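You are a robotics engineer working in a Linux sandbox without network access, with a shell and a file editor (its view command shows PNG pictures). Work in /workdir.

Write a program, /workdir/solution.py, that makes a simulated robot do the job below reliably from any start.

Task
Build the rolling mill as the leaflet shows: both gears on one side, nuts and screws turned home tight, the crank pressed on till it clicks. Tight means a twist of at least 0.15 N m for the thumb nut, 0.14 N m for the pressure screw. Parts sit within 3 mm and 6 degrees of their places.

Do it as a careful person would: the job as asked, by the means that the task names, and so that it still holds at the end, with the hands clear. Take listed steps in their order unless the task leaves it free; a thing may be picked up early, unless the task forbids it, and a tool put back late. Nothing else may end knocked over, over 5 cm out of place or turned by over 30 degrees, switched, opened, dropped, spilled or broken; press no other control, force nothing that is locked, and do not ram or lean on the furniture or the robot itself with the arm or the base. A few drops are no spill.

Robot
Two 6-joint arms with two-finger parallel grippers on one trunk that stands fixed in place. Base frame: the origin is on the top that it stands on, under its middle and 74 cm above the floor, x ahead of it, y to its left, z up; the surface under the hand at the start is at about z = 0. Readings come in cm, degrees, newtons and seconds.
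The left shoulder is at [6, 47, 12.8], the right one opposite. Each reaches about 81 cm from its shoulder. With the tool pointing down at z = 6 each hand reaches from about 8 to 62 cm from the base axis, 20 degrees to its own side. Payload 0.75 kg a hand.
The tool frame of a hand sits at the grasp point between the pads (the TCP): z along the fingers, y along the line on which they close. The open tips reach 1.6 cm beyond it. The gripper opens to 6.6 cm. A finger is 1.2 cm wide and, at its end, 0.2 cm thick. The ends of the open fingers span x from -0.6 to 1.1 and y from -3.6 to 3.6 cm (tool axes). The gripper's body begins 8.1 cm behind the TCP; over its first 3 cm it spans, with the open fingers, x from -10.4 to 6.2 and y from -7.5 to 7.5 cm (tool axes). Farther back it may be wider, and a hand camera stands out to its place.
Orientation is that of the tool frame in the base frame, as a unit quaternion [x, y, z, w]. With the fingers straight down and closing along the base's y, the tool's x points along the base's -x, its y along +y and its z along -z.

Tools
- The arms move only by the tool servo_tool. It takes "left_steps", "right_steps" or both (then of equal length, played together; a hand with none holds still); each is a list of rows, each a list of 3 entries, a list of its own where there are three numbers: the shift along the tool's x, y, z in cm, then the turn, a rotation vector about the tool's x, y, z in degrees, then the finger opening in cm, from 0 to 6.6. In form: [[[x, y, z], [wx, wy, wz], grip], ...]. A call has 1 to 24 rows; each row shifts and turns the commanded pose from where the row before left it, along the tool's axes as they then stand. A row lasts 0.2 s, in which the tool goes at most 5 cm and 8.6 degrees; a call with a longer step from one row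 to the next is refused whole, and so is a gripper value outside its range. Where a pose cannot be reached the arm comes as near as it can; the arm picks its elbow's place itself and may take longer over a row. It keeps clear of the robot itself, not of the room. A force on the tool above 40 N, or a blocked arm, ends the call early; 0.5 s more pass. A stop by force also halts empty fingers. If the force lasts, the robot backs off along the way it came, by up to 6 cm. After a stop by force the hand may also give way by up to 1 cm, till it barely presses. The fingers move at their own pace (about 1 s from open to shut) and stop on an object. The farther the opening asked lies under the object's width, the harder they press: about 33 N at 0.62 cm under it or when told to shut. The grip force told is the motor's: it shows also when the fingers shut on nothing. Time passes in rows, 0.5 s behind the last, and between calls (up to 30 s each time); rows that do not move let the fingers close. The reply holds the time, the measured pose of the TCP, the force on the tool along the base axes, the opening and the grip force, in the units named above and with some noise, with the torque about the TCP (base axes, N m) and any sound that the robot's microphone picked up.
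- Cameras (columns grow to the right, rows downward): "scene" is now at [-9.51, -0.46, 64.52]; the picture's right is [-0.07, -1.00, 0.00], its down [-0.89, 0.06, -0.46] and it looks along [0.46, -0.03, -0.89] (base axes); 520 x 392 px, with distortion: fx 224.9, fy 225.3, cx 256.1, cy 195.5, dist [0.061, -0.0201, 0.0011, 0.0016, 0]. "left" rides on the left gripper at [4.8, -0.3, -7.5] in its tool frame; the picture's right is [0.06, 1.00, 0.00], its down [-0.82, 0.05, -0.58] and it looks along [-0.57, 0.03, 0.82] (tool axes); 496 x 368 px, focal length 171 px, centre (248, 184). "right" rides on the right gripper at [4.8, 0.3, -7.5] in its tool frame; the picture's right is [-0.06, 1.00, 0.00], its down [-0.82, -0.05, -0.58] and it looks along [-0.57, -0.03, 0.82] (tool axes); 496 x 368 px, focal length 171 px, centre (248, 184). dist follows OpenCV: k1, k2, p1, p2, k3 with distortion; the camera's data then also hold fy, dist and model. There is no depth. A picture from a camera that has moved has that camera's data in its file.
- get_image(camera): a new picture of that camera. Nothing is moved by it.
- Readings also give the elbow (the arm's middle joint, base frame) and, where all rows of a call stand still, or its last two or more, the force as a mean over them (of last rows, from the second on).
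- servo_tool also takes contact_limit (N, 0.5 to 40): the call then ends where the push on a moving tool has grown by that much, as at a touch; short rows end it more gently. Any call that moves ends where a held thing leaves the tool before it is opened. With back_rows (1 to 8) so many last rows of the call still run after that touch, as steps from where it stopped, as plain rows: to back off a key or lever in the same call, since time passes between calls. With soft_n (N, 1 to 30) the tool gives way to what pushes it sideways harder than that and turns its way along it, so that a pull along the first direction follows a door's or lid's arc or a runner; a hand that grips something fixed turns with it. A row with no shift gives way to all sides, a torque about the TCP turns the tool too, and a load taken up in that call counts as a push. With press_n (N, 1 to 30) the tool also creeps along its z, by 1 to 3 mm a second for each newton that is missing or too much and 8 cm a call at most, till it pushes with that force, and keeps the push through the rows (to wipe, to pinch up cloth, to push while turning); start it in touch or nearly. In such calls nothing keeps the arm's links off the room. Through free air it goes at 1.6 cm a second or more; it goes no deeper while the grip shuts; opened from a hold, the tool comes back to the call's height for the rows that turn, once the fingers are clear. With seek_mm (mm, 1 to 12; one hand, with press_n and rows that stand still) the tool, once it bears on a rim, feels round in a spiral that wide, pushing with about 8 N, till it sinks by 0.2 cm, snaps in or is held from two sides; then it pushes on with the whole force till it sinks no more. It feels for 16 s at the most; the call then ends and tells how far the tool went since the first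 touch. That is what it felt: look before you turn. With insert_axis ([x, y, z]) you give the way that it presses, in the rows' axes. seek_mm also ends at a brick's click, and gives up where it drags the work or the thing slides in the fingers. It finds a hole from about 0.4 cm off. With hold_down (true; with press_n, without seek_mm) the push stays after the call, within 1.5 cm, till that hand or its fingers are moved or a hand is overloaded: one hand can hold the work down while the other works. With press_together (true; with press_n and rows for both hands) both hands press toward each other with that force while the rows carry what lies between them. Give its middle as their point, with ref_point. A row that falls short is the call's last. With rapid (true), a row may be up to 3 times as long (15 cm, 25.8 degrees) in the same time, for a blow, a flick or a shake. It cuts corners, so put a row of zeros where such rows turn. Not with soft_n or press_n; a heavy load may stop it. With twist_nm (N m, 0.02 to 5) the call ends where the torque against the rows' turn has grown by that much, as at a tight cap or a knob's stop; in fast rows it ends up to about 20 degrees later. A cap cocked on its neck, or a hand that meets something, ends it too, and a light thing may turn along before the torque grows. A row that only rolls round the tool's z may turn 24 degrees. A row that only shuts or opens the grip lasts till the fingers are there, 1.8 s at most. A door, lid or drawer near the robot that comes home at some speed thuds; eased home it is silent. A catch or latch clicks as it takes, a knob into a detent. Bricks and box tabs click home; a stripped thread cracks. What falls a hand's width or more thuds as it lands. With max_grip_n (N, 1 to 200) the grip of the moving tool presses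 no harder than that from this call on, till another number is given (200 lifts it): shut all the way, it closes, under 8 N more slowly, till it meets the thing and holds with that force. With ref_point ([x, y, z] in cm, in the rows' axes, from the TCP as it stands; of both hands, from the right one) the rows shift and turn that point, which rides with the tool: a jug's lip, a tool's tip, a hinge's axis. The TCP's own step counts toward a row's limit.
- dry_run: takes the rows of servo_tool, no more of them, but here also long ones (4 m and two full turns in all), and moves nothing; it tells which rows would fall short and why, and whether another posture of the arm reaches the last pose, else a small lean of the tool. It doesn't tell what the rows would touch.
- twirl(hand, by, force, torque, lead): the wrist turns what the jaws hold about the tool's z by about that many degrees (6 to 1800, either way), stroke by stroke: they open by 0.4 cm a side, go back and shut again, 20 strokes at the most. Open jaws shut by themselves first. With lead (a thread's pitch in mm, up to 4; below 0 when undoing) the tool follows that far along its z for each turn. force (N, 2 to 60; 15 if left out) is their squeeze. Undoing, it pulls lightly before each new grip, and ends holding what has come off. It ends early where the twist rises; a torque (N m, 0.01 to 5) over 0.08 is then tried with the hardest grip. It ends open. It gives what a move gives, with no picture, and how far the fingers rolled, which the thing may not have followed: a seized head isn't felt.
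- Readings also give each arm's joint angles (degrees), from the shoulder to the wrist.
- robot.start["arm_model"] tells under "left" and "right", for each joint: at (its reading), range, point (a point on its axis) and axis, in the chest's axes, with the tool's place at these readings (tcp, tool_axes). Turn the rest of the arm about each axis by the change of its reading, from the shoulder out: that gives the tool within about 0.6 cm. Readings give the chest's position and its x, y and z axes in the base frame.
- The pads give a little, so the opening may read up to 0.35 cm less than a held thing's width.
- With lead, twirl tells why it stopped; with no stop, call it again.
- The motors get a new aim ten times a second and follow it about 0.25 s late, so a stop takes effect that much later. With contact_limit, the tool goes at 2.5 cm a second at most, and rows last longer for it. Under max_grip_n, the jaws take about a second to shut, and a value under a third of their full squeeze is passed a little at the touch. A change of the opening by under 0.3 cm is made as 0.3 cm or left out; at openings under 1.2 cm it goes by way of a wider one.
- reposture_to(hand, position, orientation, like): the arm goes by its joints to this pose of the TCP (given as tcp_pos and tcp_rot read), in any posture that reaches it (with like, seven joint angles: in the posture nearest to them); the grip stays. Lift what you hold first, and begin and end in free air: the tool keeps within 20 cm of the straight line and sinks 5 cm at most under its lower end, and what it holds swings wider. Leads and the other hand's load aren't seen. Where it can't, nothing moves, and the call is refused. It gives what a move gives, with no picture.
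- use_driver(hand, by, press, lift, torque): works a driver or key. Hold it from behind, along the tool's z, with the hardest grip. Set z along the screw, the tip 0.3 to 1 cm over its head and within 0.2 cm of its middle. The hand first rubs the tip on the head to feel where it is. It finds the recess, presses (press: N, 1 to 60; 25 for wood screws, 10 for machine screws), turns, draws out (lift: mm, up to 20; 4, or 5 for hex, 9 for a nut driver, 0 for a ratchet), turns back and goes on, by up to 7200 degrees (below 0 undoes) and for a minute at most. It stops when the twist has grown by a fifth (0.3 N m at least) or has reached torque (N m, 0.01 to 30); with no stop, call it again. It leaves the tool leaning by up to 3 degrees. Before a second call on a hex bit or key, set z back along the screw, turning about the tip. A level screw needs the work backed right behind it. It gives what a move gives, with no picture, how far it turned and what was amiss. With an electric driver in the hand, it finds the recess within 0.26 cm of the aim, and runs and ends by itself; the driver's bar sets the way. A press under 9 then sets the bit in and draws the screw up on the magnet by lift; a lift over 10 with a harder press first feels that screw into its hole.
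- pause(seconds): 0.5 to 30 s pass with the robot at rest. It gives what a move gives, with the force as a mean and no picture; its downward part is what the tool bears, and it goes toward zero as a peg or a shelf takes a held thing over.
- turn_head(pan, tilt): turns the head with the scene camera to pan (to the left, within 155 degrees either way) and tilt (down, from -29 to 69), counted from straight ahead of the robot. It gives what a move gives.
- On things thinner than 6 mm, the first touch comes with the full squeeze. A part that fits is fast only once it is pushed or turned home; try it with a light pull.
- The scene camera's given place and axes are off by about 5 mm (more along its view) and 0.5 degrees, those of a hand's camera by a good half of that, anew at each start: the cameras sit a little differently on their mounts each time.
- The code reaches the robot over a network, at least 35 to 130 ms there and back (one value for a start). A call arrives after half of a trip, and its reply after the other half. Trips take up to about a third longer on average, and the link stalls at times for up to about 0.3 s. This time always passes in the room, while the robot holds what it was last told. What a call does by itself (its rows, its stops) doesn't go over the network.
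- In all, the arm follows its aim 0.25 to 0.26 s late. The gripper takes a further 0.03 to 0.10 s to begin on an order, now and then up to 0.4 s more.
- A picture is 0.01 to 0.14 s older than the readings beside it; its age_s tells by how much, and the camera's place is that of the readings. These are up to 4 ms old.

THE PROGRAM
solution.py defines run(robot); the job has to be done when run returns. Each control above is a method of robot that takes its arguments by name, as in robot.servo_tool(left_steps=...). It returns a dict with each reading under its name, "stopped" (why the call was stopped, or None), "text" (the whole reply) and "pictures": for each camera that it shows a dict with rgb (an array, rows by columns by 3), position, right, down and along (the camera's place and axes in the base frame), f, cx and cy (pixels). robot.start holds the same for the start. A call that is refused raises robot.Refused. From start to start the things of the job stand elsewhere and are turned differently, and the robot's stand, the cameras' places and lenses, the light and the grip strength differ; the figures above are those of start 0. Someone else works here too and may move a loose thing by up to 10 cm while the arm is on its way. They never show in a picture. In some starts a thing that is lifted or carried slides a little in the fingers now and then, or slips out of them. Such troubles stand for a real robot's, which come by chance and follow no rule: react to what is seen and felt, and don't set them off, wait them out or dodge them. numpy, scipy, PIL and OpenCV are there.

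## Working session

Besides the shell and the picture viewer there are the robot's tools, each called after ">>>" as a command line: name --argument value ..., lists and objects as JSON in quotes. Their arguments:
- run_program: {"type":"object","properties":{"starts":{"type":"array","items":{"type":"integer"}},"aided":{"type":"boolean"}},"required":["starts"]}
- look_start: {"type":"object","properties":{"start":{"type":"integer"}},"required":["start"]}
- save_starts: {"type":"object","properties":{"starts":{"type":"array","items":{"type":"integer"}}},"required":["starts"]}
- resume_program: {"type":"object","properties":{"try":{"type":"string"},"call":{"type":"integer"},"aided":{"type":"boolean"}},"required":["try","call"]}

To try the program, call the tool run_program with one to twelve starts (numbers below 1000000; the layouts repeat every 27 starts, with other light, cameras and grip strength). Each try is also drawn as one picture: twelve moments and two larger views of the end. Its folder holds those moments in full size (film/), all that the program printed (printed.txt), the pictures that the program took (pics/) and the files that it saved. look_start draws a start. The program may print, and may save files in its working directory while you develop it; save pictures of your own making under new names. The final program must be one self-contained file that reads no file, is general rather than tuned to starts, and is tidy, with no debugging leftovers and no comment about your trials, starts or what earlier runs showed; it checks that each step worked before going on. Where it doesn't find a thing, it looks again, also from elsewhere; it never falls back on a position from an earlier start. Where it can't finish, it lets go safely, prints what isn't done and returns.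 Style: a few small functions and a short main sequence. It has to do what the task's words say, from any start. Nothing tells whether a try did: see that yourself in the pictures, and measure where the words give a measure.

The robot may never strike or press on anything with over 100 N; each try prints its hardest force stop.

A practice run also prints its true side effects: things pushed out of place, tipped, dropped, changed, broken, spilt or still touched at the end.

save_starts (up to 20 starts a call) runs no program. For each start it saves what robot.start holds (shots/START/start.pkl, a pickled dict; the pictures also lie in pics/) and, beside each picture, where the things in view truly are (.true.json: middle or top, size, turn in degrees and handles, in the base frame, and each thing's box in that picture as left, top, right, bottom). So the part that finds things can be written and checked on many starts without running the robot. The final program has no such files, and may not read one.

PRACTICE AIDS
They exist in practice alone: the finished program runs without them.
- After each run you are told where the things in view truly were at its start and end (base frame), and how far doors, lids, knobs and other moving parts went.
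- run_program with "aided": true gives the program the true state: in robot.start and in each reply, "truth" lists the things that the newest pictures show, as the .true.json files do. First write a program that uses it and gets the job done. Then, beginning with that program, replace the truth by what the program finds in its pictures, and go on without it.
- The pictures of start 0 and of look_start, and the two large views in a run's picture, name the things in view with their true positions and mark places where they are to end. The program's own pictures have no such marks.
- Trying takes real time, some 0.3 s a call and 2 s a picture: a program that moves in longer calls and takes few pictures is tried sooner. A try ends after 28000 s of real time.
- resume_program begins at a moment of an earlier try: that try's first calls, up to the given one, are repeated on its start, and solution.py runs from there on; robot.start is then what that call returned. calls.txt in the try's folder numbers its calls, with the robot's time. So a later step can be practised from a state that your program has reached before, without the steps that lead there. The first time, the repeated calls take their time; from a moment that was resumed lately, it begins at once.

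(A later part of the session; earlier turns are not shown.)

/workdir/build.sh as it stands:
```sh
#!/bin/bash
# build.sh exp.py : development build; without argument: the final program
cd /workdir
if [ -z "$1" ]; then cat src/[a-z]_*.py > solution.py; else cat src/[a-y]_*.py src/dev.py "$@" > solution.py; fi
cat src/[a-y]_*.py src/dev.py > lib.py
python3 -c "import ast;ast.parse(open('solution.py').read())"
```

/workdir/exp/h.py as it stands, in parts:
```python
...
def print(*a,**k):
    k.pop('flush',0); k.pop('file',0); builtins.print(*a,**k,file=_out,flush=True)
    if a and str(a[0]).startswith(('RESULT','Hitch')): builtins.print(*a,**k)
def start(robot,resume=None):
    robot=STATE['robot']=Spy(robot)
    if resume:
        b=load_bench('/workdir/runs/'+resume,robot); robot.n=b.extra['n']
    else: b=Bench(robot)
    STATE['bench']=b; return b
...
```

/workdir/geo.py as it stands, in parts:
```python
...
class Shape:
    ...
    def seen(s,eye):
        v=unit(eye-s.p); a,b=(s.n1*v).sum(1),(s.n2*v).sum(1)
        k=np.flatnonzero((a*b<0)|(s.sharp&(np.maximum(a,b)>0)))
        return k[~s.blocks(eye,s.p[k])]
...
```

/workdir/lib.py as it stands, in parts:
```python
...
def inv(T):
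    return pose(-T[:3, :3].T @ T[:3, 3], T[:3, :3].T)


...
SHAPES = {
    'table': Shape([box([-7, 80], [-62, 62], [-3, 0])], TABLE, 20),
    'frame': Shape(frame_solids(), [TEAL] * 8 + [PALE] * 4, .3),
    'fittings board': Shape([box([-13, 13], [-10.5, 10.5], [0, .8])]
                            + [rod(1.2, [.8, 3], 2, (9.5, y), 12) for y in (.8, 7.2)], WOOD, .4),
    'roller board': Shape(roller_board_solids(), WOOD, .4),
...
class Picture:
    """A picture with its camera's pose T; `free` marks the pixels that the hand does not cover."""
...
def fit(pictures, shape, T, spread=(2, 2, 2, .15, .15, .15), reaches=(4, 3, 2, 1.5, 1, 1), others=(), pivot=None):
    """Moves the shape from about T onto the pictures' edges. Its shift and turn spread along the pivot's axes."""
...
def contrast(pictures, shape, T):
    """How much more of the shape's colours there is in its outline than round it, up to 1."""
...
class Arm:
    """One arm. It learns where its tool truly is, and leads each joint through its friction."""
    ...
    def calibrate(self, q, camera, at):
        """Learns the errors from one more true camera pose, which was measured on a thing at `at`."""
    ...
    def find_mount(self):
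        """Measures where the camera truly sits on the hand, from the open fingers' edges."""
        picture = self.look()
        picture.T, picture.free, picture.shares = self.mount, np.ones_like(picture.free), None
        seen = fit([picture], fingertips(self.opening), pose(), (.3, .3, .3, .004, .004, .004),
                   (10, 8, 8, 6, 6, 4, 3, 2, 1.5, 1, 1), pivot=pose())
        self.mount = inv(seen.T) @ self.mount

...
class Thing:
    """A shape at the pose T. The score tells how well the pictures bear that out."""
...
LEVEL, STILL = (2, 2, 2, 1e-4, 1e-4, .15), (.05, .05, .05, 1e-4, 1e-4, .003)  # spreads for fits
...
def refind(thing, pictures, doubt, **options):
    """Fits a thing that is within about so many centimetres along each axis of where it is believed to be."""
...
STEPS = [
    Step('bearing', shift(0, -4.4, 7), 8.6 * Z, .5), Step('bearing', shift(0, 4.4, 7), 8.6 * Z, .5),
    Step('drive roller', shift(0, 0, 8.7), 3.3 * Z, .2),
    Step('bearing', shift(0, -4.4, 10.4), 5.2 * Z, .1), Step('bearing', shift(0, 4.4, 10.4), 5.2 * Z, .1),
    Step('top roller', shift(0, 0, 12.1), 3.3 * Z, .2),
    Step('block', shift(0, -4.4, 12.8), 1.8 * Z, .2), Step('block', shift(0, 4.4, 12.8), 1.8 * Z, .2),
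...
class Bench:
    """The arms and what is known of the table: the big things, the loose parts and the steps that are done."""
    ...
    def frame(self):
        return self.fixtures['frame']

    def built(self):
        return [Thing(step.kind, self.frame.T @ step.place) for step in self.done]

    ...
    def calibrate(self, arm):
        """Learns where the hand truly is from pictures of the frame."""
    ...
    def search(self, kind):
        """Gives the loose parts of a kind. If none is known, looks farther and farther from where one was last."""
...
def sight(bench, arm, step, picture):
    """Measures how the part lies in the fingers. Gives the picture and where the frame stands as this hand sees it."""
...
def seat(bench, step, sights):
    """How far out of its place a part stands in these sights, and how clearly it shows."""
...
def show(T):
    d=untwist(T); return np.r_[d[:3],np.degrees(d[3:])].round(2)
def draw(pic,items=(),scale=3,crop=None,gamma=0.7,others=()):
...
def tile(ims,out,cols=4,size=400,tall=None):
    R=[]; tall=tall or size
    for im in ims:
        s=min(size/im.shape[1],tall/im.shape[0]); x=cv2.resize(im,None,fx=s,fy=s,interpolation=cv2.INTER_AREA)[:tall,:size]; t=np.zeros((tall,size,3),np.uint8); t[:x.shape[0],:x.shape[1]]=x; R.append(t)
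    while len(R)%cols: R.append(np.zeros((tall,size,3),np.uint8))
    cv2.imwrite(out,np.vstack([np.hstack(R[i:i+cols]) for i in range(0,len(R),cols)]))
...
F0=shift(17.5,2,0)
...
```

```bash
cd /workdir && cat runs/053_start115/pics/020_left.json; echo; grep -n "scene" <(ls runs/053_start115/pics) | grep png; awk '{print $1,$2,$4}' runs/053_start115/calls.txt | sed -n 400,520p | tr '\n' ';'
```

```text
{"position": [22.48, 8.98, 29.42], "right": [0.387, -0.9213, -0.0377], "down": [-0.7173, -0.3265, 0.6156], "along": [-0.5795, -0.2111, -0.7872], "f": 171.1, "cx": 248.0, "cy": 184.0, "age_s": 0.046}
6:000_scene.png
8:003_scene.png
282:1258_scene.png
544:1594_scene.png
808:1929_scene.png
1078:2264_scene.png
1338:2595_scene.png
1634:364_scene.png
1718:586_scene.png
1972:923_scene.png
400 719.7 servo_tool;401 724.7 servo_tool;402 725.7 servo_tool;403 725.7 get_image;404 730.9 servo_tool;405 734.9 servo_tool;406 735.9 servo_tool;407 735.9 get_image;408 737.4 servo_tool;409 740.0 servo_tool;410 740.9 servo_tool;411 741.0 get_image;412 742.0 servo_tool;413 743.0 servo_tool;414 744.0 servo_tool;415 745.7 servo_tool;416 747.0 servo_tool;417 748.2 servo_tool;418 748.3 get_image;419 750.6 servo_tool;420 756.0 servo_tool;421 758.1 servo_tool;422 759.7 servo_tool;423 759.8 get_image;424 761.3 servo_tool;425 762.6 servo_tool;426 764.5 servo_tool;427 765.8 servo_tool;428 766.8 servo_tool;429 771.5 servo_tool;430 774.1 servo_tool;431 774.1 get_image;432 775.3 servo_tool;433 780.7 servo_tool;434 782.6 servo_tool;435 783.7 servo_tool;436 783.8 get_image;437 784.9 servo_tool;438 790.2 servo_tool;439 795.0 servo_tool;440 796.0 servo_tool;441 796.0 get_image;442 803.2 servo_tool;443 805.4 servo_tool;444 805.5 get_image;445 806.5 servo_tool;446 807.5 servo_tool;447 808.7 servo_tool;448 809.9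 servo_tool;449 811.0 servo_tool;450 812.2 servo_tool;451 812.3 get_image;452 815.1 servo_tool;453 817.1 servo_tool;454 818.5 servo_tool;455 818.5 get_image;456 820.9 servo_tool;457 822.6 servo_tool;458 824.4 servo_tool;459 826.2 servo_tool;460 828.0 servo_tool;461 829.7 servo_tool;462 831.5 servo_tool;463 833.3 servo_tool;464 835.3 servo_tool;465 837.1 servo_tool;466 838.8 servo_tool;467 840.6 servo_tool;468 841.4 servo_tool;469 842.4 servo_tool;470 843.2 servo_tool;471 844.7 servo_tool;472 846.1 servo_tool;473 847.1 servo_tool;474 848.5 servo_tool;475 849.4 servo_tool;476 850.9 servo_tool;477 855.0 servo_tool;478 856.2 servo_tool;479 856.3 get_image;480 858.9 servo_tool;481 858.9 get_image;482 862.3 servo_tool;483 862.3 get_image;484 868.5 servo_tool;485 869.4 servo_tool;486 869.5 get_image;487 875.0 servo_tool;488 880.0 servo_tool;489 880.1 get_image;490 885.6 servo_tool;491 889.4 servo_tool;492 889.5 get_image;493 895.9 servo_tool;494 896.6 servo_tool;495 896.7 get_image;496 897.7 servo_tool;497 898.7 servo_tool;498 899.8 servo_tool;499 901.0 servo_tool;500 902.2 servo_tool;501 903.4 servo_tool;502 903.4 get_image;503 905.6 servo_tool;504 906.5 servo_tool;505 909.7 servo_tool;506 911.2 servo_tool;507 912.2 servo_tool;508 912.2 get_image;509 914.5 servo_tool;510 916.4 servo_tool;511 918.2 servo_tool;512 920.1 servo_tool;513 921.9 servo_tool;514 923.7 servo_tool;515 925.4 servo_tool;516 927.2 servo_tool;517 929.0 servo_tool;518 930.8 servo_tool;519 932.5 servo_tool;520 934.3 servo_tool;
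```

```bash
cd /workdir && python3 -c "
import re,os
for l in open('runs/053_start115/calls.txt'):
    a=l.split(); n=int(a[0])
    if 520<=n<=600 and a[3]=='get_image': print(n,a[1],[f for f in os.listdir('runs/053_start115/pics') if f.startswith('%03d_'%n) and f.endswith('png')])
"; cat mont.py
```

```text
531 946.9 []
533 949.5 ['533_left.png']
535 952.9 []
537 957.8 []
539 961.5 []
541 964.0 []
543 967.4 ['543_left.png']
548 974.3 []
552 978.6 []
555 981.2 []
558 984.2 []
562 987.9 []
564 991.8 []
566 994.0 []
568 999.1 []
571 1009.8 []
574 1018.5 []
576 1019.9 []
578 1022.0 []
580 1024.9 ['580_left.png']
582 1028.6 ['582_left.png']
584 1031.7 ['584_left.png']
588 1041.6 ['588_left.png']
590 1042.9 ['590_left.png']
592 1045.0 ['592_left.png']
594 1047.9 []
596 1051.6 []
598 1054.7 []
import sys, cv2, numpy as np
def mont(files, out, cols=2, scale=1.0, crop=None):
    ims=[]
    for f in files:
        im=cv2.imread(f) if isinstance(f,str) else f
        if crop: im=im[crop[1]:crop[3],crop[0]:crop[2]]
        im=cv2.resize(im,None,fx=scale,fy=scale,interpolation=cv2.INTER_CUBIC)
        if isinstance(f,str): cv2.putText(im,f[-28:],(3,12),0,0.4,(0,255,255),1)
        ims.append(im)
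    H=max(i.shape[0] for i in ims); W=max(i.shape[1] for i in ims)
    rows=(len(ims)+cols-1)//cols
    M=np.zeros((rows*H,cols*W,3),np.uint8)
    for k,i in enumerate(ims):
        M[(k//cols)*H:(k//cols)*H+i.shape[0],(k%cols)*W:(k%cols)*W+i.shape[1]]=i
    cv2.imwrite(out,M)
if __name__=='__main__':
    mont(sys.argv[4:],sys.argv[1],int(sys.argv[2]),float(sys.argv[3]))
```

```bash
cd /workdir && ls runs/053_start115/pics | grep png | sort -n | awk -F_ '$1>=470 && $1<=640' | tr '\n' ' '; echo; grep -n get_image runs/053_start115/calls.txt | awk '{print $1}' | cut -d: -f2 | awk '$1>=470 && $1<=640' | tr '\n' ' '
```

```text
476_left.png 481_left.png 487_left.png 490_left.png 497_left.png 501_left.png 526_left.png 528_left.png 530_left.png 533_left.png 536_left.png 540_left.png 543_left.png 550_left.png 556_left.png 580_left.png 582_left.png 584_left.png 586_scene.png 588_left.png 590_left.png 592_left.png 597_left.png 601_left.png 604_left.png 607_left.png 611_left.png 613_left.png 615_left.png 617_left.png 621_left.png 624_left.png 626_left.png 628_left.png 630_left.png 632_left.png 634_left.png 638_right.png 640_right.png 
479 481 483 486 489 492 495 502 508 531 533 535 537 539 541 543 548 552 555 558 562 564 566 568 571 574 576 578 580 582 584 588 590 592 594 596 598 602 605 607 611 614 617 619 622 626 631 635 640 
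```

```bash
cd /workdir/runs/053_start115/pics && python3 /workdir/mont.py /workdir/v/a.png 3 1.0 580_left.png 582_left.png 584_left.png 588_left.png 590_left.png 592_left.png 550_left.png 556_left.png 586_scene.png
```

```text
(no output)
```

View /workdir/v/a.png

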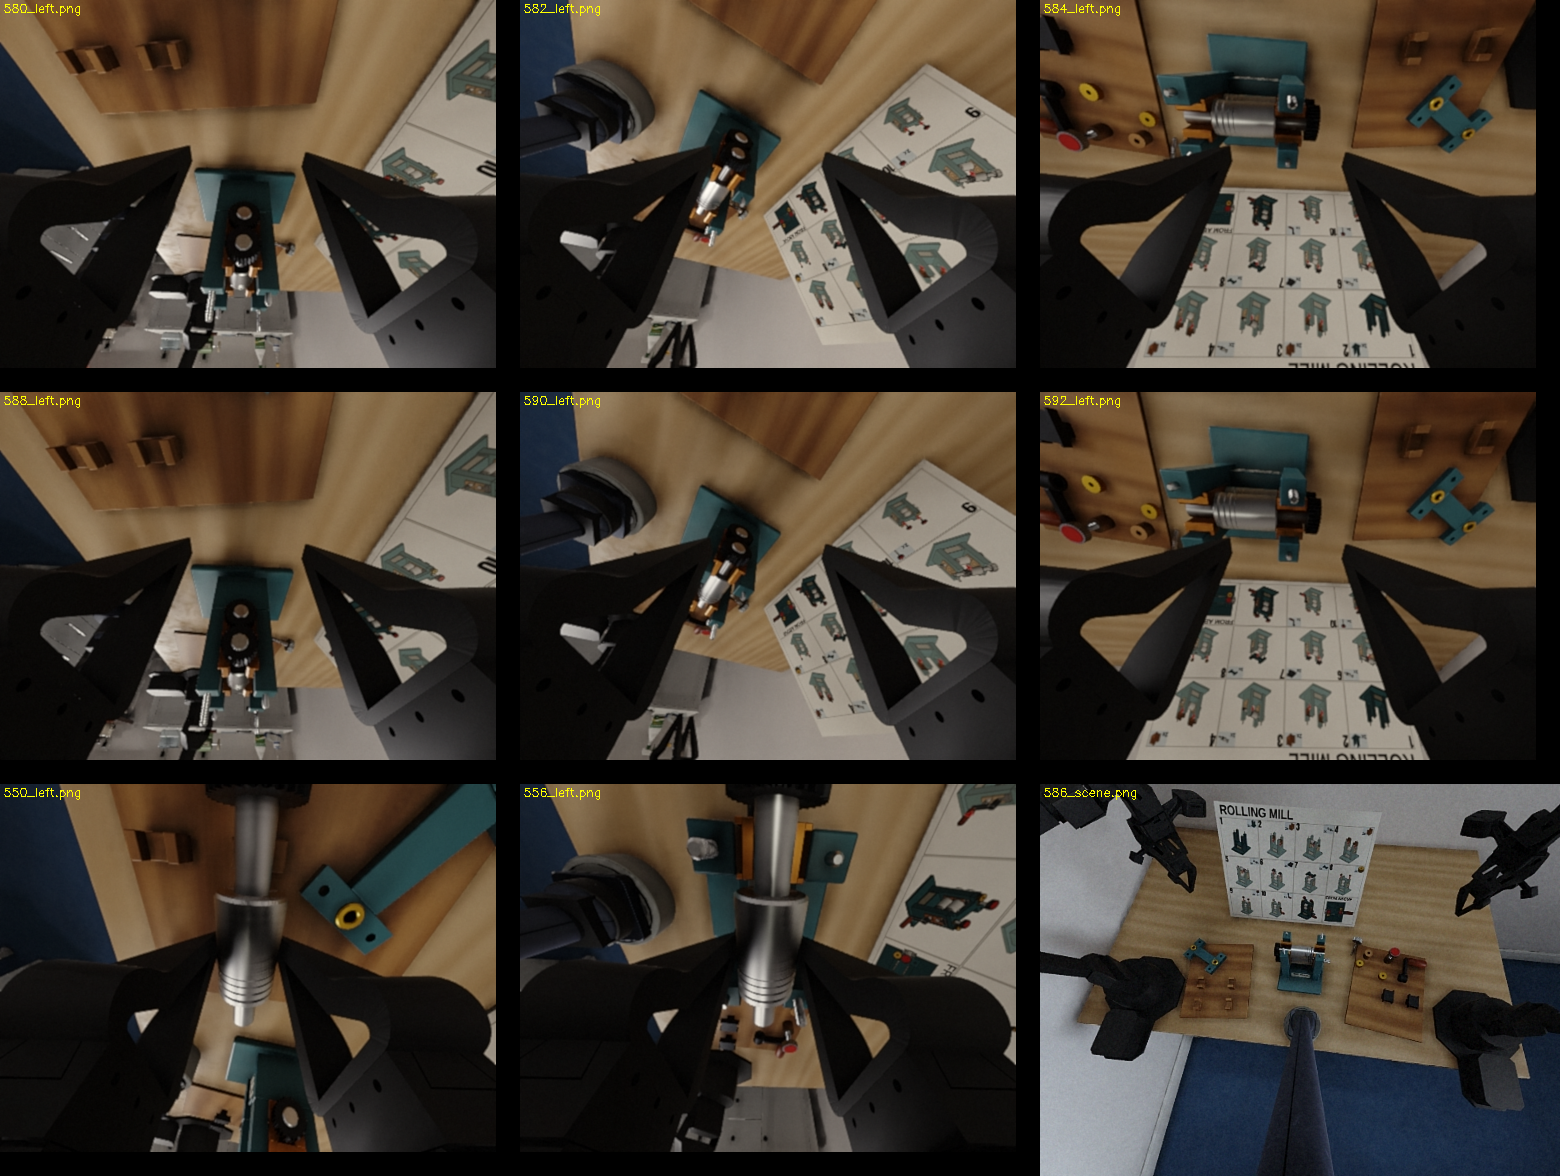

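```bash
cd /workdir && cat > t66.py <<'E'
import sys, json
from lib import *
from PIL import Image
def load(run,name):
    d=json.load(open(f'runs/{run}/pics/{name}.json')); d['rgb']=np.array(Image.open(f'runs/{run}/pics/{name}.png').convert('RGB')); return d
class R: pass
def mk(run,side):
    import pickle
    st=pickle.load(open('shots/7/start.pkl','rb')); r=R(); r.start=st
    a=Arm(r,side,{}); return a
def look(a,run,name):
    a.robot.get_image=lambda camera:{'pictures':{camera:load(run,name)}}
    return a.look()
if __name__=='__main__':
    run='053_start115'; a=mk(run,'left')
    a.robot.get_image=lambda camera:{'pictures':{camera:load(run,'004_left')}}
    a.find_mount(); print(a.wood, show(inv(a.told_mount)@a.mount))
    b=Bench.__new__(Bench); b.fixtures={'frame':Thing('frame',F0)}; b.done=STEPS[:6]
    import os
    names=sorted((f[:-4] for f in os.listdir(f'runs/{run}/pics') if f.endswith('left.png')),key=lambda s:int(s.split('_')[0]))
    print(names[:10])
    for nm in names[2:8]:
        p=look(a,run,nm); seen=refind(b.frame,[p],[3/(1+len(a.sightings))]*3); print(nm,seen.match)
        if seen.match>.45: a.calibrate(p.q,F0@inv(seen.T)@p.T,b.frame.centre)
    ims=[]
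    for group in (['580_left','582_left','584_left'],['588_left','590_left','592_left']):
        S=[sight(b,a,STEPS[5],look(a,run,n)) for n in group]
        print(seat(b,STEPS[5],S))
        for p,_ in S:
            T=F0@STEPS[5].place
            print('  ',contrast([p],SHAPES['top roller'],T),fit([p],SHAPES['top roller'],T,STILL,others=[b.frame]+b.built()[:-1])[1:])
            ims.append(draw(p,[('top roller',T)],crop=True,scale=4))
            sh=np.zeros(p.rgb.shape,np.uint8); pal=np.array([[120,180,220],[40,90,150],[0,140,255],[0,255,255],[0,0,0],[255,255,255],[0,0,255],[160,160,0]])
            q=Picture.__new__(Picture); q.__dict__.update(p.__dict__); q.rgb=np.uint8(np.einsum('kij,kc->ijc',p.shares,pal))[:,:,::-1]
            ims.append(draw(q,[('top roller',T)],crop=True,scale=4,gamma=1))
    tile(ims,'v/a.png',6,260,330)
E
./build.sh; python3 t66.py
```

```text
[5.09 4.99 4.88] [-0.01 -0.08  0.02 -0.04 -0.02  0.11]
['000_left', '004_left', '007_left', '009_left', '012_left', '015_left', '017_left', '020_left', '075_left', '077_left']
007_left 0.7511651
009_left 0.7422966
012_left 0.73042667
015_left 0.6637083
017_left 0.6907856
020_left 0.61718714
(np.float64(-0.16149214543021984), np.float64(0.25773695582914585))
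   0.12875958122637238 (np.float32(0.3580123), np.float32(0.09777421))
   0.24021756073606626 (np.float32(0.47152376), np.float32(0.12895909))
   0.3193702765434153 (np.float32(0.6206264), np.float32(0.34518024))
(np.float64(-0.11748442363041178), np.float64(0.25619077717308547))
   0.11868778454758194 (np.float32(0.3666895), np.float32(0.077910155))
   0.256757472455157 (np.float32(0.45778018), np.float32(0.13111135))
   0.3102284952503772 (np.float32(0.6253771), np.float32(0.3581942))
```

View /workdir/v/a.png

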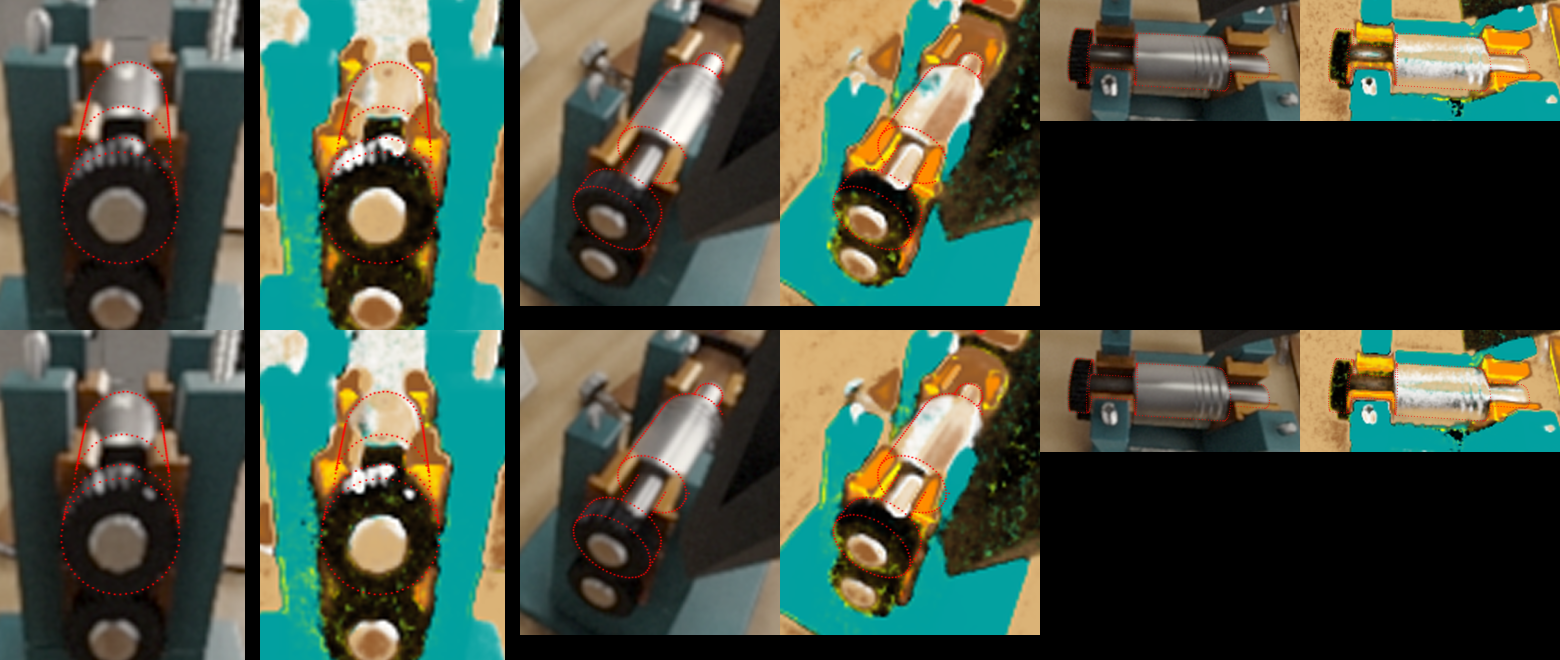

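```bash
cd /workdir && cat > t67.py <<'E'
from t66 import *
import os,glob
ims=[]
for run in sorted(glob.glob('runs/05[23]_start*')):
    run=run[5:]
    for side in ('left','right'):
        a=mk(run,side)
        names=sorted((f[:-4] for f in os.listdir(f'runs/{run}/pics') if f.endswith(side+'.png')),key=lambda s:int(s.split('_')[0]))[1:]
        W=[]
        for nm in names[:40]:
            a.wood=None; p=look(a,run,nm); W.append(a.wood)
            if len(W)==1 and run[-3:] in('115','113','114'): ims.append(p.rgb[:,:,::-1])
        W=np.array(W); m=np.median(W,0)
        print(run,side,names[0],W[0],'r-b %.2f'%(W[0,0]-W[0,2]),'median',m,'r-b %.2f'%(m[0]-m[2]),'sd',W.std(0), 'rb pct',np.percentile(W[:,0]-W[:,2],[5,25,75,95]))
tile(ims,'v/a.png',3,496,368)
E
python3 t67.py
```

```text
052_start100 left 004_left [5.   4.78 4.49] r-b 0.51 median [4.97 4.76 4.44] r-b 0.53 sd [0.07 0.08 0.11] rb pct [0.43 0.48 0.56 0.59]
052_start100 right 020_right [4.89 4.67 4.36] r-b 0.53 median [4.87 4.65 4.32] r-b 0.54 sd [0.07 0.09 0.14] rb pct [0.48 0.53 0.59 0.65]
052_start101 left 004_left [5.23 5.07 4.8 ] r-b 0.43 median [5.21 5.04 4.74] r-b 0.46 sd [0.06 0.07 0.08] rb pct [0.37 0.43 0.49 0.51]
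052_start101 right 021_right [5.1  4.96 4.67] r-b 0.43 median [5.08 4.93 4.61] r-b 0.47 sd [0.06 0.07 0.1 ] rb pct [0.44 0.45 0.5  0.58]
052_start102 left 004_left [4.99 4.86 4.6 ] r-b 0.39 median [4.98 4.83 4.55] r-b 0.43 sd [0.06 0.07 0.08] rb pct [0.37 0.39 0.45 0.48]
052_start102 right 020_right [4.96 4.82 4.58] r-b 0.39 median [4.91 4.76 4.5 ] r-b 0.41 sd [0.06 0.08 0.11] rb pct [0.39 0.4  0.47 0.55]
052_start103 left 004_left [5.07 4.95 4.69] r-b 0.39 median [5.02 4.9  4.62] r-b 0.40 sd [0.05 0.06 0.09] rb pct [0.27 0.36 0.45 0.48]
052_start103 right 021_right [4.96 4.79 4.48] r-b 0.48 median [5.01 4.84 4.51] r-b 0.50 sd [0.05 0.07 0.1 ] rb pct [0.4  0.47 0.53 0.58]
052_start104 left 004_left [5.06 4.94 4.74] r-b 0.32 median [5.03 4.9  4.69] r-b 0.34 sd [0.06 0.07 0.08] rb pct [0.29 0.31 0.36 0.4 ]
052_start104 right 021_right [5.18 5.05 4.83] r-b 0.36 median [5.14 5.   4.77] r-b 0.37 sd [0.05 0.07 0.1 ] rb pct [0.35 0.35 0.41 0.48]
052_start105 left 004_left [4.78 4.61 4.35] r-b 0.43 median [4.87 4.68 4.35] r-b 0.52 sd [0.09 0.12 0.19] rb pct [0.23 0.42 0.55 0.58]
052_start105 right 020_right [4.93 4.73 4.37] r-b 0.55 median [4.93 4.73 4.37] r-b 0.55 sd [0.08 0.12 0.17] rb pct [0.53 0.55 0.61 0.76]
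052_start106 left 004_left [5.06 4.92 4.68] r-b 0.38 median [5.11 4.95 4.71] r-b 0.40 sd [0.05 0.06 0.07] rb pct [0.34 0.36 0.42 0.45]
052_start106 right 021_right [5.09 4.94 4.7 ] r-b 0.39 median [5.07 4.92 4.67] r-b 0.40 sd [0.07 0.08 0.11] rb pct [0.38 0.39 0.42 0.52]
052_start107 left 004_left [5.01 4.86 4.69] r-b 0.32 median [4.97 4.77 4.48] r-b 0.49 sd [0.04 0.05 0.09] rb pct [0.34 0.44 0.54 0.57]
052_start107 right 021_right [5.12 4.89 4.59] r-b 0.53 median [5.1  4.88 4.56] r-b 0.54 sd [0.06 0.08 0.11] rb pct [0.51 0.53 0.57 0.64]
053_start108 left 004_left [5.01 4.87 4.68] r-b 0.33 median [5.   4.85 4.65] r-b 0.35 sd [0.05 0.06 0.07] rb pct [0.32 0.33 0.36 0.4 ]
053_start108 right 020_right [4.94 4.81 4.64] r-b 0.31 median [4.94 4.81 4.64] r-b 0.30 sd [0.07 0.08 0.09] rb pct [0.3  0.3  0.32 0.36]
053_start109 left 004_left [4.91 4.7  4.41] r-b 0.50 median [5.02 4.82 4.53] r-b 0.48 sd [0.05 0.06 0.08] rb pct [0.41 0.44 0.5  0.52]
053_start109 right 021_right [5.06 4.84 4.55] r-b 0.52 median [4.96 4.74 4.41] r-b 0.54 sd [0.08 0.1  0.13] rb pct [0.49 0.53 0.57 0.66]
053_start110 left 004_left [4.96 4.78 4.42] r-b 0.54 median [5.   4.81 4.44] r-b 0.56 sd [0.04 0.05 0.09] rb pct [0.36 0.51 0.59 0.6 ]
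053_start110 right 021_right [5.04 4.87 4.59] r-b 0.45 median [5.03 4.84 4.49] r-b 0.55 sd [0.06 0.08 0.12] rb pct [0.48 0.51 0.58 0.66]
053_start111 left 004_left [5.31 5.2  4.94] r-b 0.37 median [5.28 5.18 4.9 ] r-b 0.39 sd [0.05 0.06 0.07] rb pct [0.37 0.37 0.41 0.45]
053_start111 right 020_right [5.23 5.07 4.81] r-b 0.42 median [5.23 5.06 4.78] r-b 0.44 sd [0.06 0.07 0.09] rb pct [0.39 0.42 0.48 0.54]
053_start112 left 004_left [4.94 4.76 4.48] r-b 0.46 median [5.03 4.85 4.59] r-b 0.44 sd [0.08 0.09 0.11] rb pct [0.31 0.39 0.47 0.49]
053_start112 right 021_right [4.77 4.61 4.32] r-b 0.45 median [4.77 4.61 4.29] r-b 0.48 sd [0.06 0.07 0.09] rb pct [0.43 0.46 0.5  0.56]
053_start113 left 004_left [5.09 4.95 4.68] r-b 0.40 median [5.04 4.9  4.62] r-b 0.43 sd [0.05 0.06 0.08] rb pct [0.33 0.4  0.45 0.48]
053_start113 right 021_right [5.09 4.95 4.67] r-b 0.41 median [5.07 4.92 4.62] r-b 0.45 sd [0.06 0.07 0.09] rb pct [0.41 0.42 0.47 0.58]
053_start114 left 004_left [4.97 4.85 4.71] r-b 0.26 median [4.98 4.82 4.55] r-b 0.43 sd [0.08 0.1  0.14] rb pct [0.26 0.34 0.49 0.51]
053_start114 right 020_right [5.14 4.99 4.73] r-b 0.41 median [5.07 4.91 4.62] r-b 0.45 sd [0.07 0.09 0.12] rb pct [0.42 0.44 0.53 0.6 ]
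053_start115 left 004_left [5.09 4.99 4.88] r-b 0.20 median [4.97 4.8  4.49] r-b 0.47 sd [0.09 0.12 0.18] rb pct [0.26 0.44 0.55 0.6 ]
053_start115 right 021_right [5.03 4.82 4.5 ] r-b 0.53 median [5.   4.78 4.43] r-b 0.57 sd [0.07 0.09 0.13] rb pct [0.42 0.55 0.62 0.67]
```

View /workdir/v/a.png

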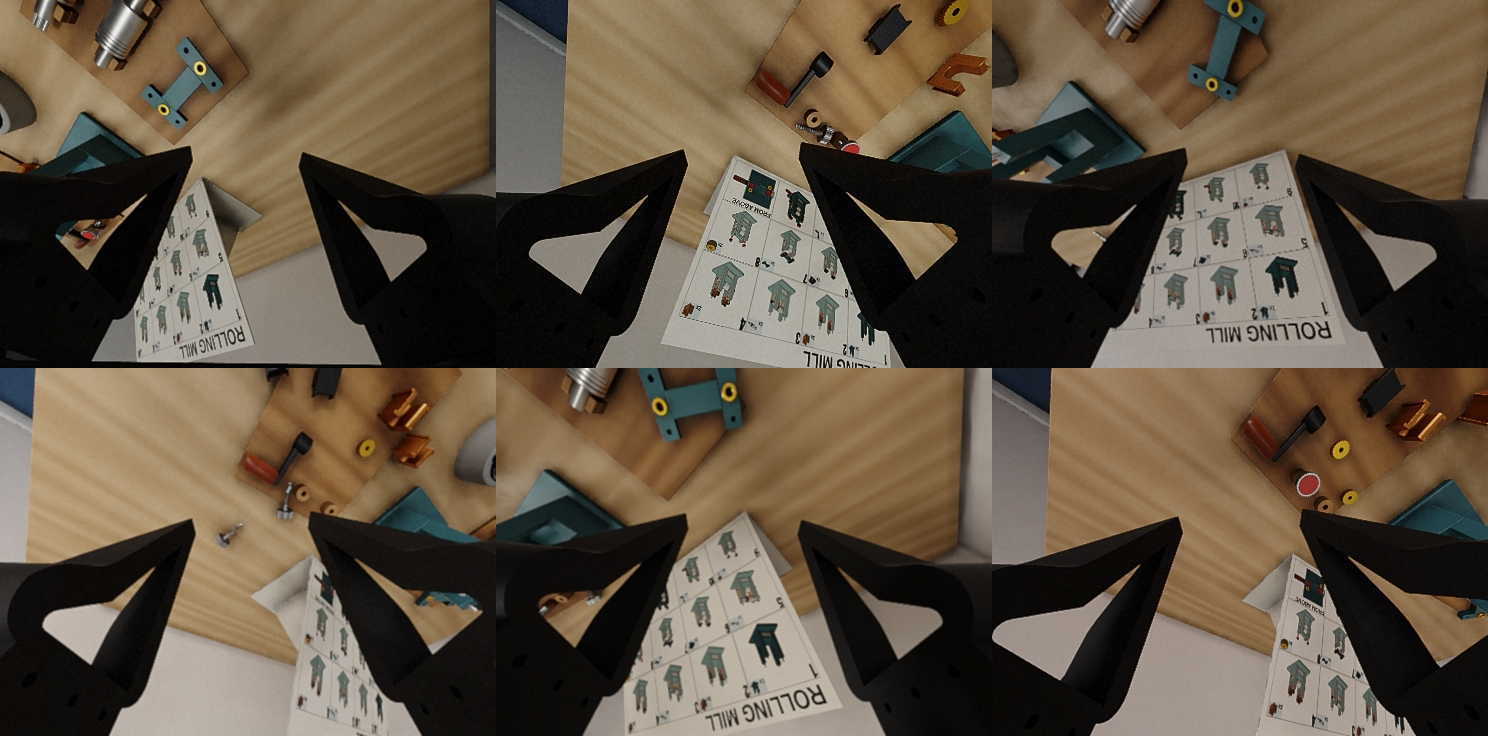

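```bash
cd /workdir && ls runs/053_start113/pics | grep png | sort -n | awk -F_ '$1>=60 && $1<=520' | tr '\n' ' '; ls runs/053_start113/film; python3 - <<'E'
import json,os
run='/workdir/runs/053_start113/pics/'
for f in sorted((f for f in os.listdir(run) if f.endswith('json')),key=lambda s:int(s.split('_')[0])):
    n=int(f.split('_')[0])
    if 70<n<520: 
        d=json.load(open(run+f)); print(f[:-5],d['position'],end=' | ')
E
```

```text
060_right.png 063_right.png 067_right.png 070_right.png 075_left.png 077_left.png 080_left.png 082_left.png 084_left.png 087_left.png 091_left.png 093_left.png 096_right.png 098_right.png 100_right.png 104_right.png 111_right.png 116_right.png 140_right.png 142_right.png 144_right.png 147_right.png 150_right.png 152_right.png 166_left.png 170_left.png 172_left.png 174_left.png 182_left.png 192_scene.png 194_left.png 196_left.png 198_left.png 202_right.png 204_right.png 206_right.png 208_right.png 216_right.png 219_scene.png 221_left.png 223_left.png 225_left.png 228_right.png 233_right.png 237_right.png 241_right.png 249_right.png 256_right.png 266_left.png 270_left.png 276_left.png 281_left.png 288_left.png 295_left.png 310_left.png 313_left.png 315_left.png 318_left.png 321_left.png 324_left.png 327_left.png 334_left.png 339_left.png 356_left.png 358_left.png 360_left.png 363_left.png 365_left.png 369_left.png 372_left.png 376_left.png 378_left.png 380_left.png 384_left.png 388_left.png 394_left.png 398_left.png 401_left.png 406_left.png 412_left.png 414_left.png 421_left.png 425_left.png 444_right.png 446_right.png 448_right.png 452_right.png 454_right.png 456_right.png 460_right.png 462_right.png 464_right.png 468_right.png 472_right.png 479_right.png 483_right.png 488_left.png 490_left.png 492_left.png 494_left.png 496_left.png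 498_left.png 502_right.png 504_right.png 506_right.png 508_right.png 510_right.png 513_right.png 517_right.png 00_0s.png
01_109s.png
02_283s.png
03_640s.png
04_1103s.png
05_1608s.png
06_2182s.png
07_2850s.png
08_3342s.png
09_3980s.png
10_4612s.png
11_5307s.png
075_left [17.15, 18.21, 19.32] | 077_left [16.9, 30.07, 19.95] | 080_left [8.23, 18.42, 19.17] | 082_left [-0.55, 22.19, 19.62] | 084_left [5.5, 25.13, 19.48] | 087_left [17.71, 24.71, 19.53] | 091_left [18.42, 15.08, 19.19] | 093_left [18.15, 26.04, 19.59] | 096_right [-3.46, -23.31, 17.77] | 098_right [4.66, -32.17, 17.74] | 100_right [13.5, -25.22, 16.99] | 104_right [2.09, -23.06, 17.34] | 111_right [1.9, -23.11, 16.44] | 116_right [15.16, -2.4, 28.44] | 140_right [17.42, -21.48, 19.53] | 142_right [14.32, -17.4, 28.65] | 144_right [13.24, -2.53, 30.35] | 147_right [0.48, -11.13, 17.57] | 150_right [8.91, -20.16, 17.18] | 152_right [17.85, -13.35, 16.78] | 166_left [2.91, -5.14, 17.27] | 170_left [9.21, -3.21, 17.75] | 172_left [9.22, -3.19, 20.94] | 174_left [7.39, -4.01, 15.84] | 182_left [7.81, -5.23, 13.48] | 192_scene [-10.31, 0.54, 63.89] | 194_left [17.41, 25.12, 19.41] | 196_left [14.51, 21.35, 28.61] | 198_left [13.34, 5.95, 29.92] | 202_right [-8.62, -18.73, 16.82] | 204_right [-0.74, -27.62, 17.46] | 206_right [8.4, -20.56, 16.57] | 208_right [-2.51, -25.29, 15.47] | 216_right [-0.92, -24.18, 14.63] | 219_scene [-10.31, 0.54, 63.89] | 221_left [17.54, 25.21, 19.25] | 223_left [14.49, 21.22, 28.56] | 225_left [13.35, 5.93, 30.07] | 228_right [-3.89, -29.88, 18.06] | 233_right [4.61, -38.94, 17.49] | 237_right [13.52, -31.88, 17.37] | 241_right [7.97, -30.48, 17.02] | 249_right [8.21, -30.67, 15.97] | 256_right [28.93, 4.03, 13.92] | 266_left [21.99, 1.38, 16.68] | 270_left [30.02, 11.05, 17.18] | 276_left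 [31.28, -6.63, 16.45] | 281_left [28.57, 4.79, 17.04] | 288_left [28.55, 4.57, 14.81] | 295_left [15.06, 5.96, 27.54] | 310_left [17.39, 25.27, 19.52] | 313_left [14.48, 21.24, 28.47] | 315_left [13.47, 5.99, 29.88] | 318_left [-4.35, 24.48, 22.01] | 321_left [12.69, 27.33, 22.51] | 324_left [-1.3, 18.32, 22.12] | 327_left [4.15, 30.02, 16.75] | 334_left [4.01, 30.09, 15.25] | 339_left [17.56, 6.94, 21.62] | 356_left [17.53, 25.45, 19.44] | 358_left [14.29, 21.06, 28.47] | 360_left [13.53, 5.96, 30.0] | 363_left [24.03, 0.09, 19.4] | 365_left [23.82, 12.39, 19.78] | 369_left [14.91, 12.26, 24.47] | 372_left [15.17, -0.0, 32.53] | 376_left [6.32, 4.07, 19.59] | 378_left [5.12, 12.43, 19.61] | 380_left [12.26, 17.74, 19.53] | 384_left [12.65, 6.96, 24.6] | 388_left [24.51, 6.88, 24.7] | 394_left [25.53, -2.9, 24.12] | 398_left [25.26, 8.09, 19.58] | 401_left [29.71, 18.73, 16.52] | 406_left [31.06, 1.5, 16.79] | 412_left [38.81, 12.37, 16.75] | 414_left [25.94, 13.21, 15.42] | 421_left [26.58, 12.7, 14.15] | 425_left [13.89, -3.02, 26.52] | 444_right [17.44, -21.48, 19.32] | 446_right [14.34, -17.46, 28.64] | 448_right [13.09, -2.61, 30.26] | 452_right [23.31, 3.61, 20.09] | 454_right [23.9, -8.61, 19.73] | 456_right [14.15, -8.64, 33.02] | 460_right [5.72, -0.49, 20.02] | 462_right [4.74, -8.51, 19.84] | 464_right [12.05, -13.54, 19.67] | 468_right [12.7, -3.13, 24.64] | 472_right [24.19, -2.24, 24.37] | 479_right [24.57, 7.1, 24.28] | 483_right [24.45, -4.01, 19.93] | 488_left [22.63, 28.9, 24.37] | 490_left [17.3, 25.33, 19.64] | 492_left [14.55, 21.29, 28.46] | 494_left [13.4, 6.18, 30.08] | 496_left [17.35, 11.2, 29.56] | 498_left [22.4, 8.87, 29.48] | 502_right [22.55, -24.79, 24.43] | 504_right [17.48, -21.34, 19.61] | 506_right [14.44, -17.51, 28.72] | 508_right [12.9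, -2.83, 30.3] | 510_right [17.71, -7.44, 29.6] | 513_right [22.31, -4.65, 29.38] | 517_right [16.76, -2.35, 20.32] | 
```

```bash
cd /workdir/runs/053_start113/pics && python3 /workdir/mont.py /workdir/v/a.png 3 1.0 147_right.png 174_left.png 182_left.png 192_scene.png 202_right.png 204_right.png 208_right.png 216_right.png 219_scene.png
```

```text
(no output)
```

View /workdir/v/a.png

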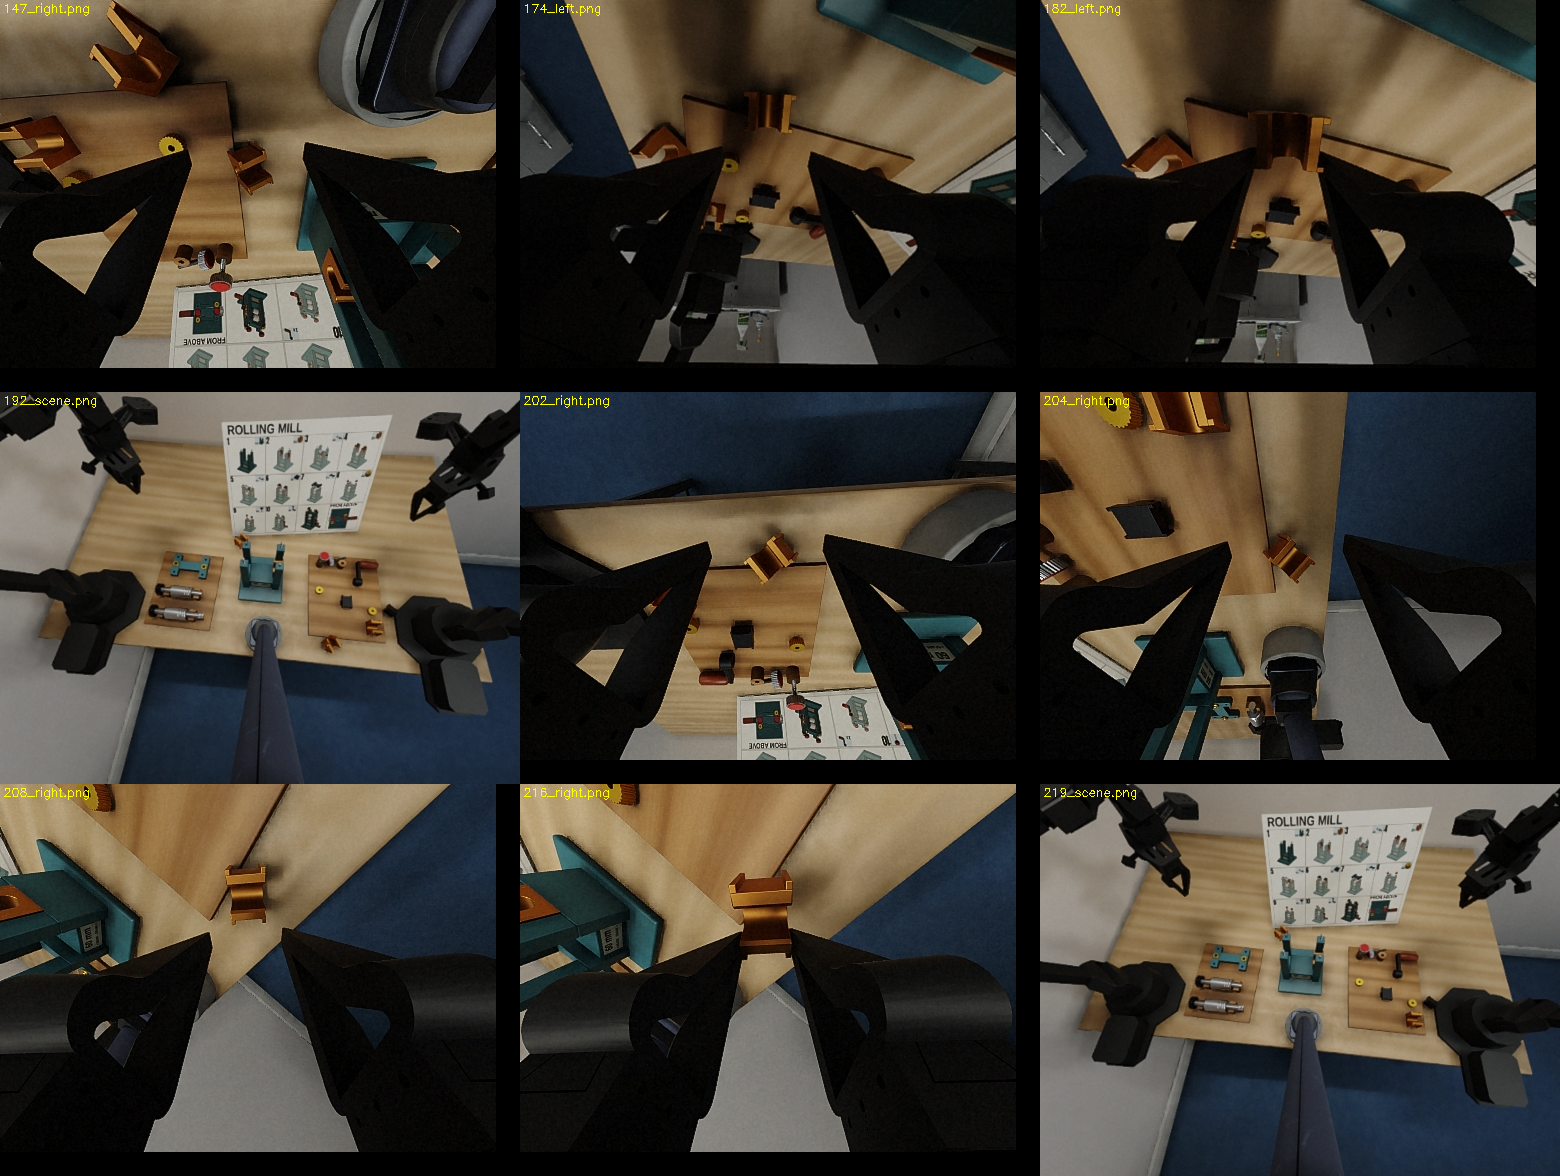

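```bash
cd /workdir && grep -H "has slipped" runs/0[345]*/log.txt | grep TROUBLE | awk -F: '{print $1}' | sort | uniq -c | tr '\n' ';'; echo; python3 - <<'E'
import glob,re,collections,numpy as np
D=collections.defaultdict(list)
for f in sorted(glob.glob('/workdir/runs/04[0-9]_*/log.txt')+glob.glob('/workdir/runs/05*/log.txt')):
    L=open(f).read().split('\n')
    for i,l in enumerate(L):
        if l.startswith('   JUDGE'):
            m=re.search(r'\] (.*?) (\d) h(\S+) c(\S+)',L[i-1]) or re.search(r'\] (.*?) (\d) h(\S+) c(\S+)',L[i-2])
            d=float(l.split()[1])
            if m: D[m[1],d<(1. if m[1] in('nut','screw') else .5)].append((float(m[4]),float(m[3]),f.split('/')[3],round(d,1)))
for k in sorted(D):
    v=sorted(D[k]); c=np.array([x[0] for x in v])
    print(k,len(v),'c pct',np.percentile(c,[0,5,50,95,100]).round(2), v[:3] if k[1] else v[-4:])
E
```

```text
      1 runs/033_start1/log.txt;      1 runs/033_start4/log.txt;      2 runs/036_start2/log.txt;      3 runs/036_start6/log.txt;      2 runs/038_start10/log.txt;      6 runs/038_start8/log.txt;      2 runs/039_start10/log.txt;      4 runs/046_start12/log.txt;      2 runs/046_start16/log.txt;      5 runs/046_start19/log.txt;      2 runs/046_start21/log.txt;      3 runs/046_start23/log.txt;      3 runs/048_start18/log.txt;      3 runs/048_start25/log.txt;      3 runs/051_start55/log.txt;
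('bearing', False) 11 c pct [-0.02 -0.01  0.01  0.06  0.07] [(0.03, -0.11, '046_start12', 3.4), (0.03, 1.85, '046_start24', 3.4), (0.06, -0.25, '046_start12', 3.4), (0.07, 1.82, '051_start54', 3.4)]
('bearing', True) 96 c pct [0.41 0.44 0.48 0.53 0.55] [(0.41, 0.04, '051_start67', 0.0), (0.42, 0.07, '051_start67', 0.1), (0.43, -0.03, '051_start65', 0.0)]
('block', False) 6 c pct [0.01 0.03 0.1  0.46 0.47] [(0.1, 0.67, '051_start55', 25.6), (0.1, 1.03, '051_start69', 8.8), (0.44, 0.74, '048_start18', 0.8), (0.47, 0.73, '048_start18', 0.8)]
('block', True) 48 c pct [0.38 0.4  0.53 0.66 0.66] [(0.38, 0.09, '051_start54', 0.1), (0.39, 0.06, '046_start12', 0.1), (0.4, 0.09, '051_start55', 0.1)]
('bridge', True) 24 c pct [0.69 0.71 0.72 0.75 0.75] [(0.69, -0.04, '051_start55', 0.0), (0.71, -0.04, '046_start9', 0.0), (0.71, -0.04, '048_start18', 0.1)]
('drive roller', True) 24 c pct [0.41 0.43 0.5  0.57 0.58] [(0.41, -0.19, '051_start71', 0.2), (0.43, -0.17, '048_start10', 0.1), (0.44, -0.18, '048_start18', 0.1)]
('nut', False) 12 c pct [-0.06 -0.05 -0.02  0.    0.  ] [(-0.01, -0.45, '048_start26', 20.9), (-0.01, -0.37, '046_start20', 24.8), (-0.0, -0.32, '046_start21', 20.4), (-0.0, 0.5, '048_start25', 22.9)]
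('nut', True) 52 c pct [0.6  0.66 0.71 0.78 0.79] [(0.6, 0.65, '051_start71', 0.6), (0.62, 0.59, '051_start67', 0.6), (0.65, 0.55, '046_start20', 0.6)]
('screw', False) 2 c pct [-0.02 -0.02 -0.    0.01  0.01] [(-0.02, 0.51, '046_start12', 21.7), (0.01, 1.21, '051_start69', 8.7)]
('screw', True) 50 c pct [0.48 0.53 0.58 0.67 0.7 ] [(0.48, 0.6, '051_start56', 0.6), (0.52, 0.57, '048_start22', 0.6), (0.53, 0.56, '048_start18', 0.6)]
('top roller', True) 24 c pct [0.29 0.34 0.4  0.47 0.48] [(0.29, -0.14, '051_start67', 0.1), (0.34, -0.16, '051_start71', 0.1), (0.36, -0.13, '048_start10', 0.1)]
```

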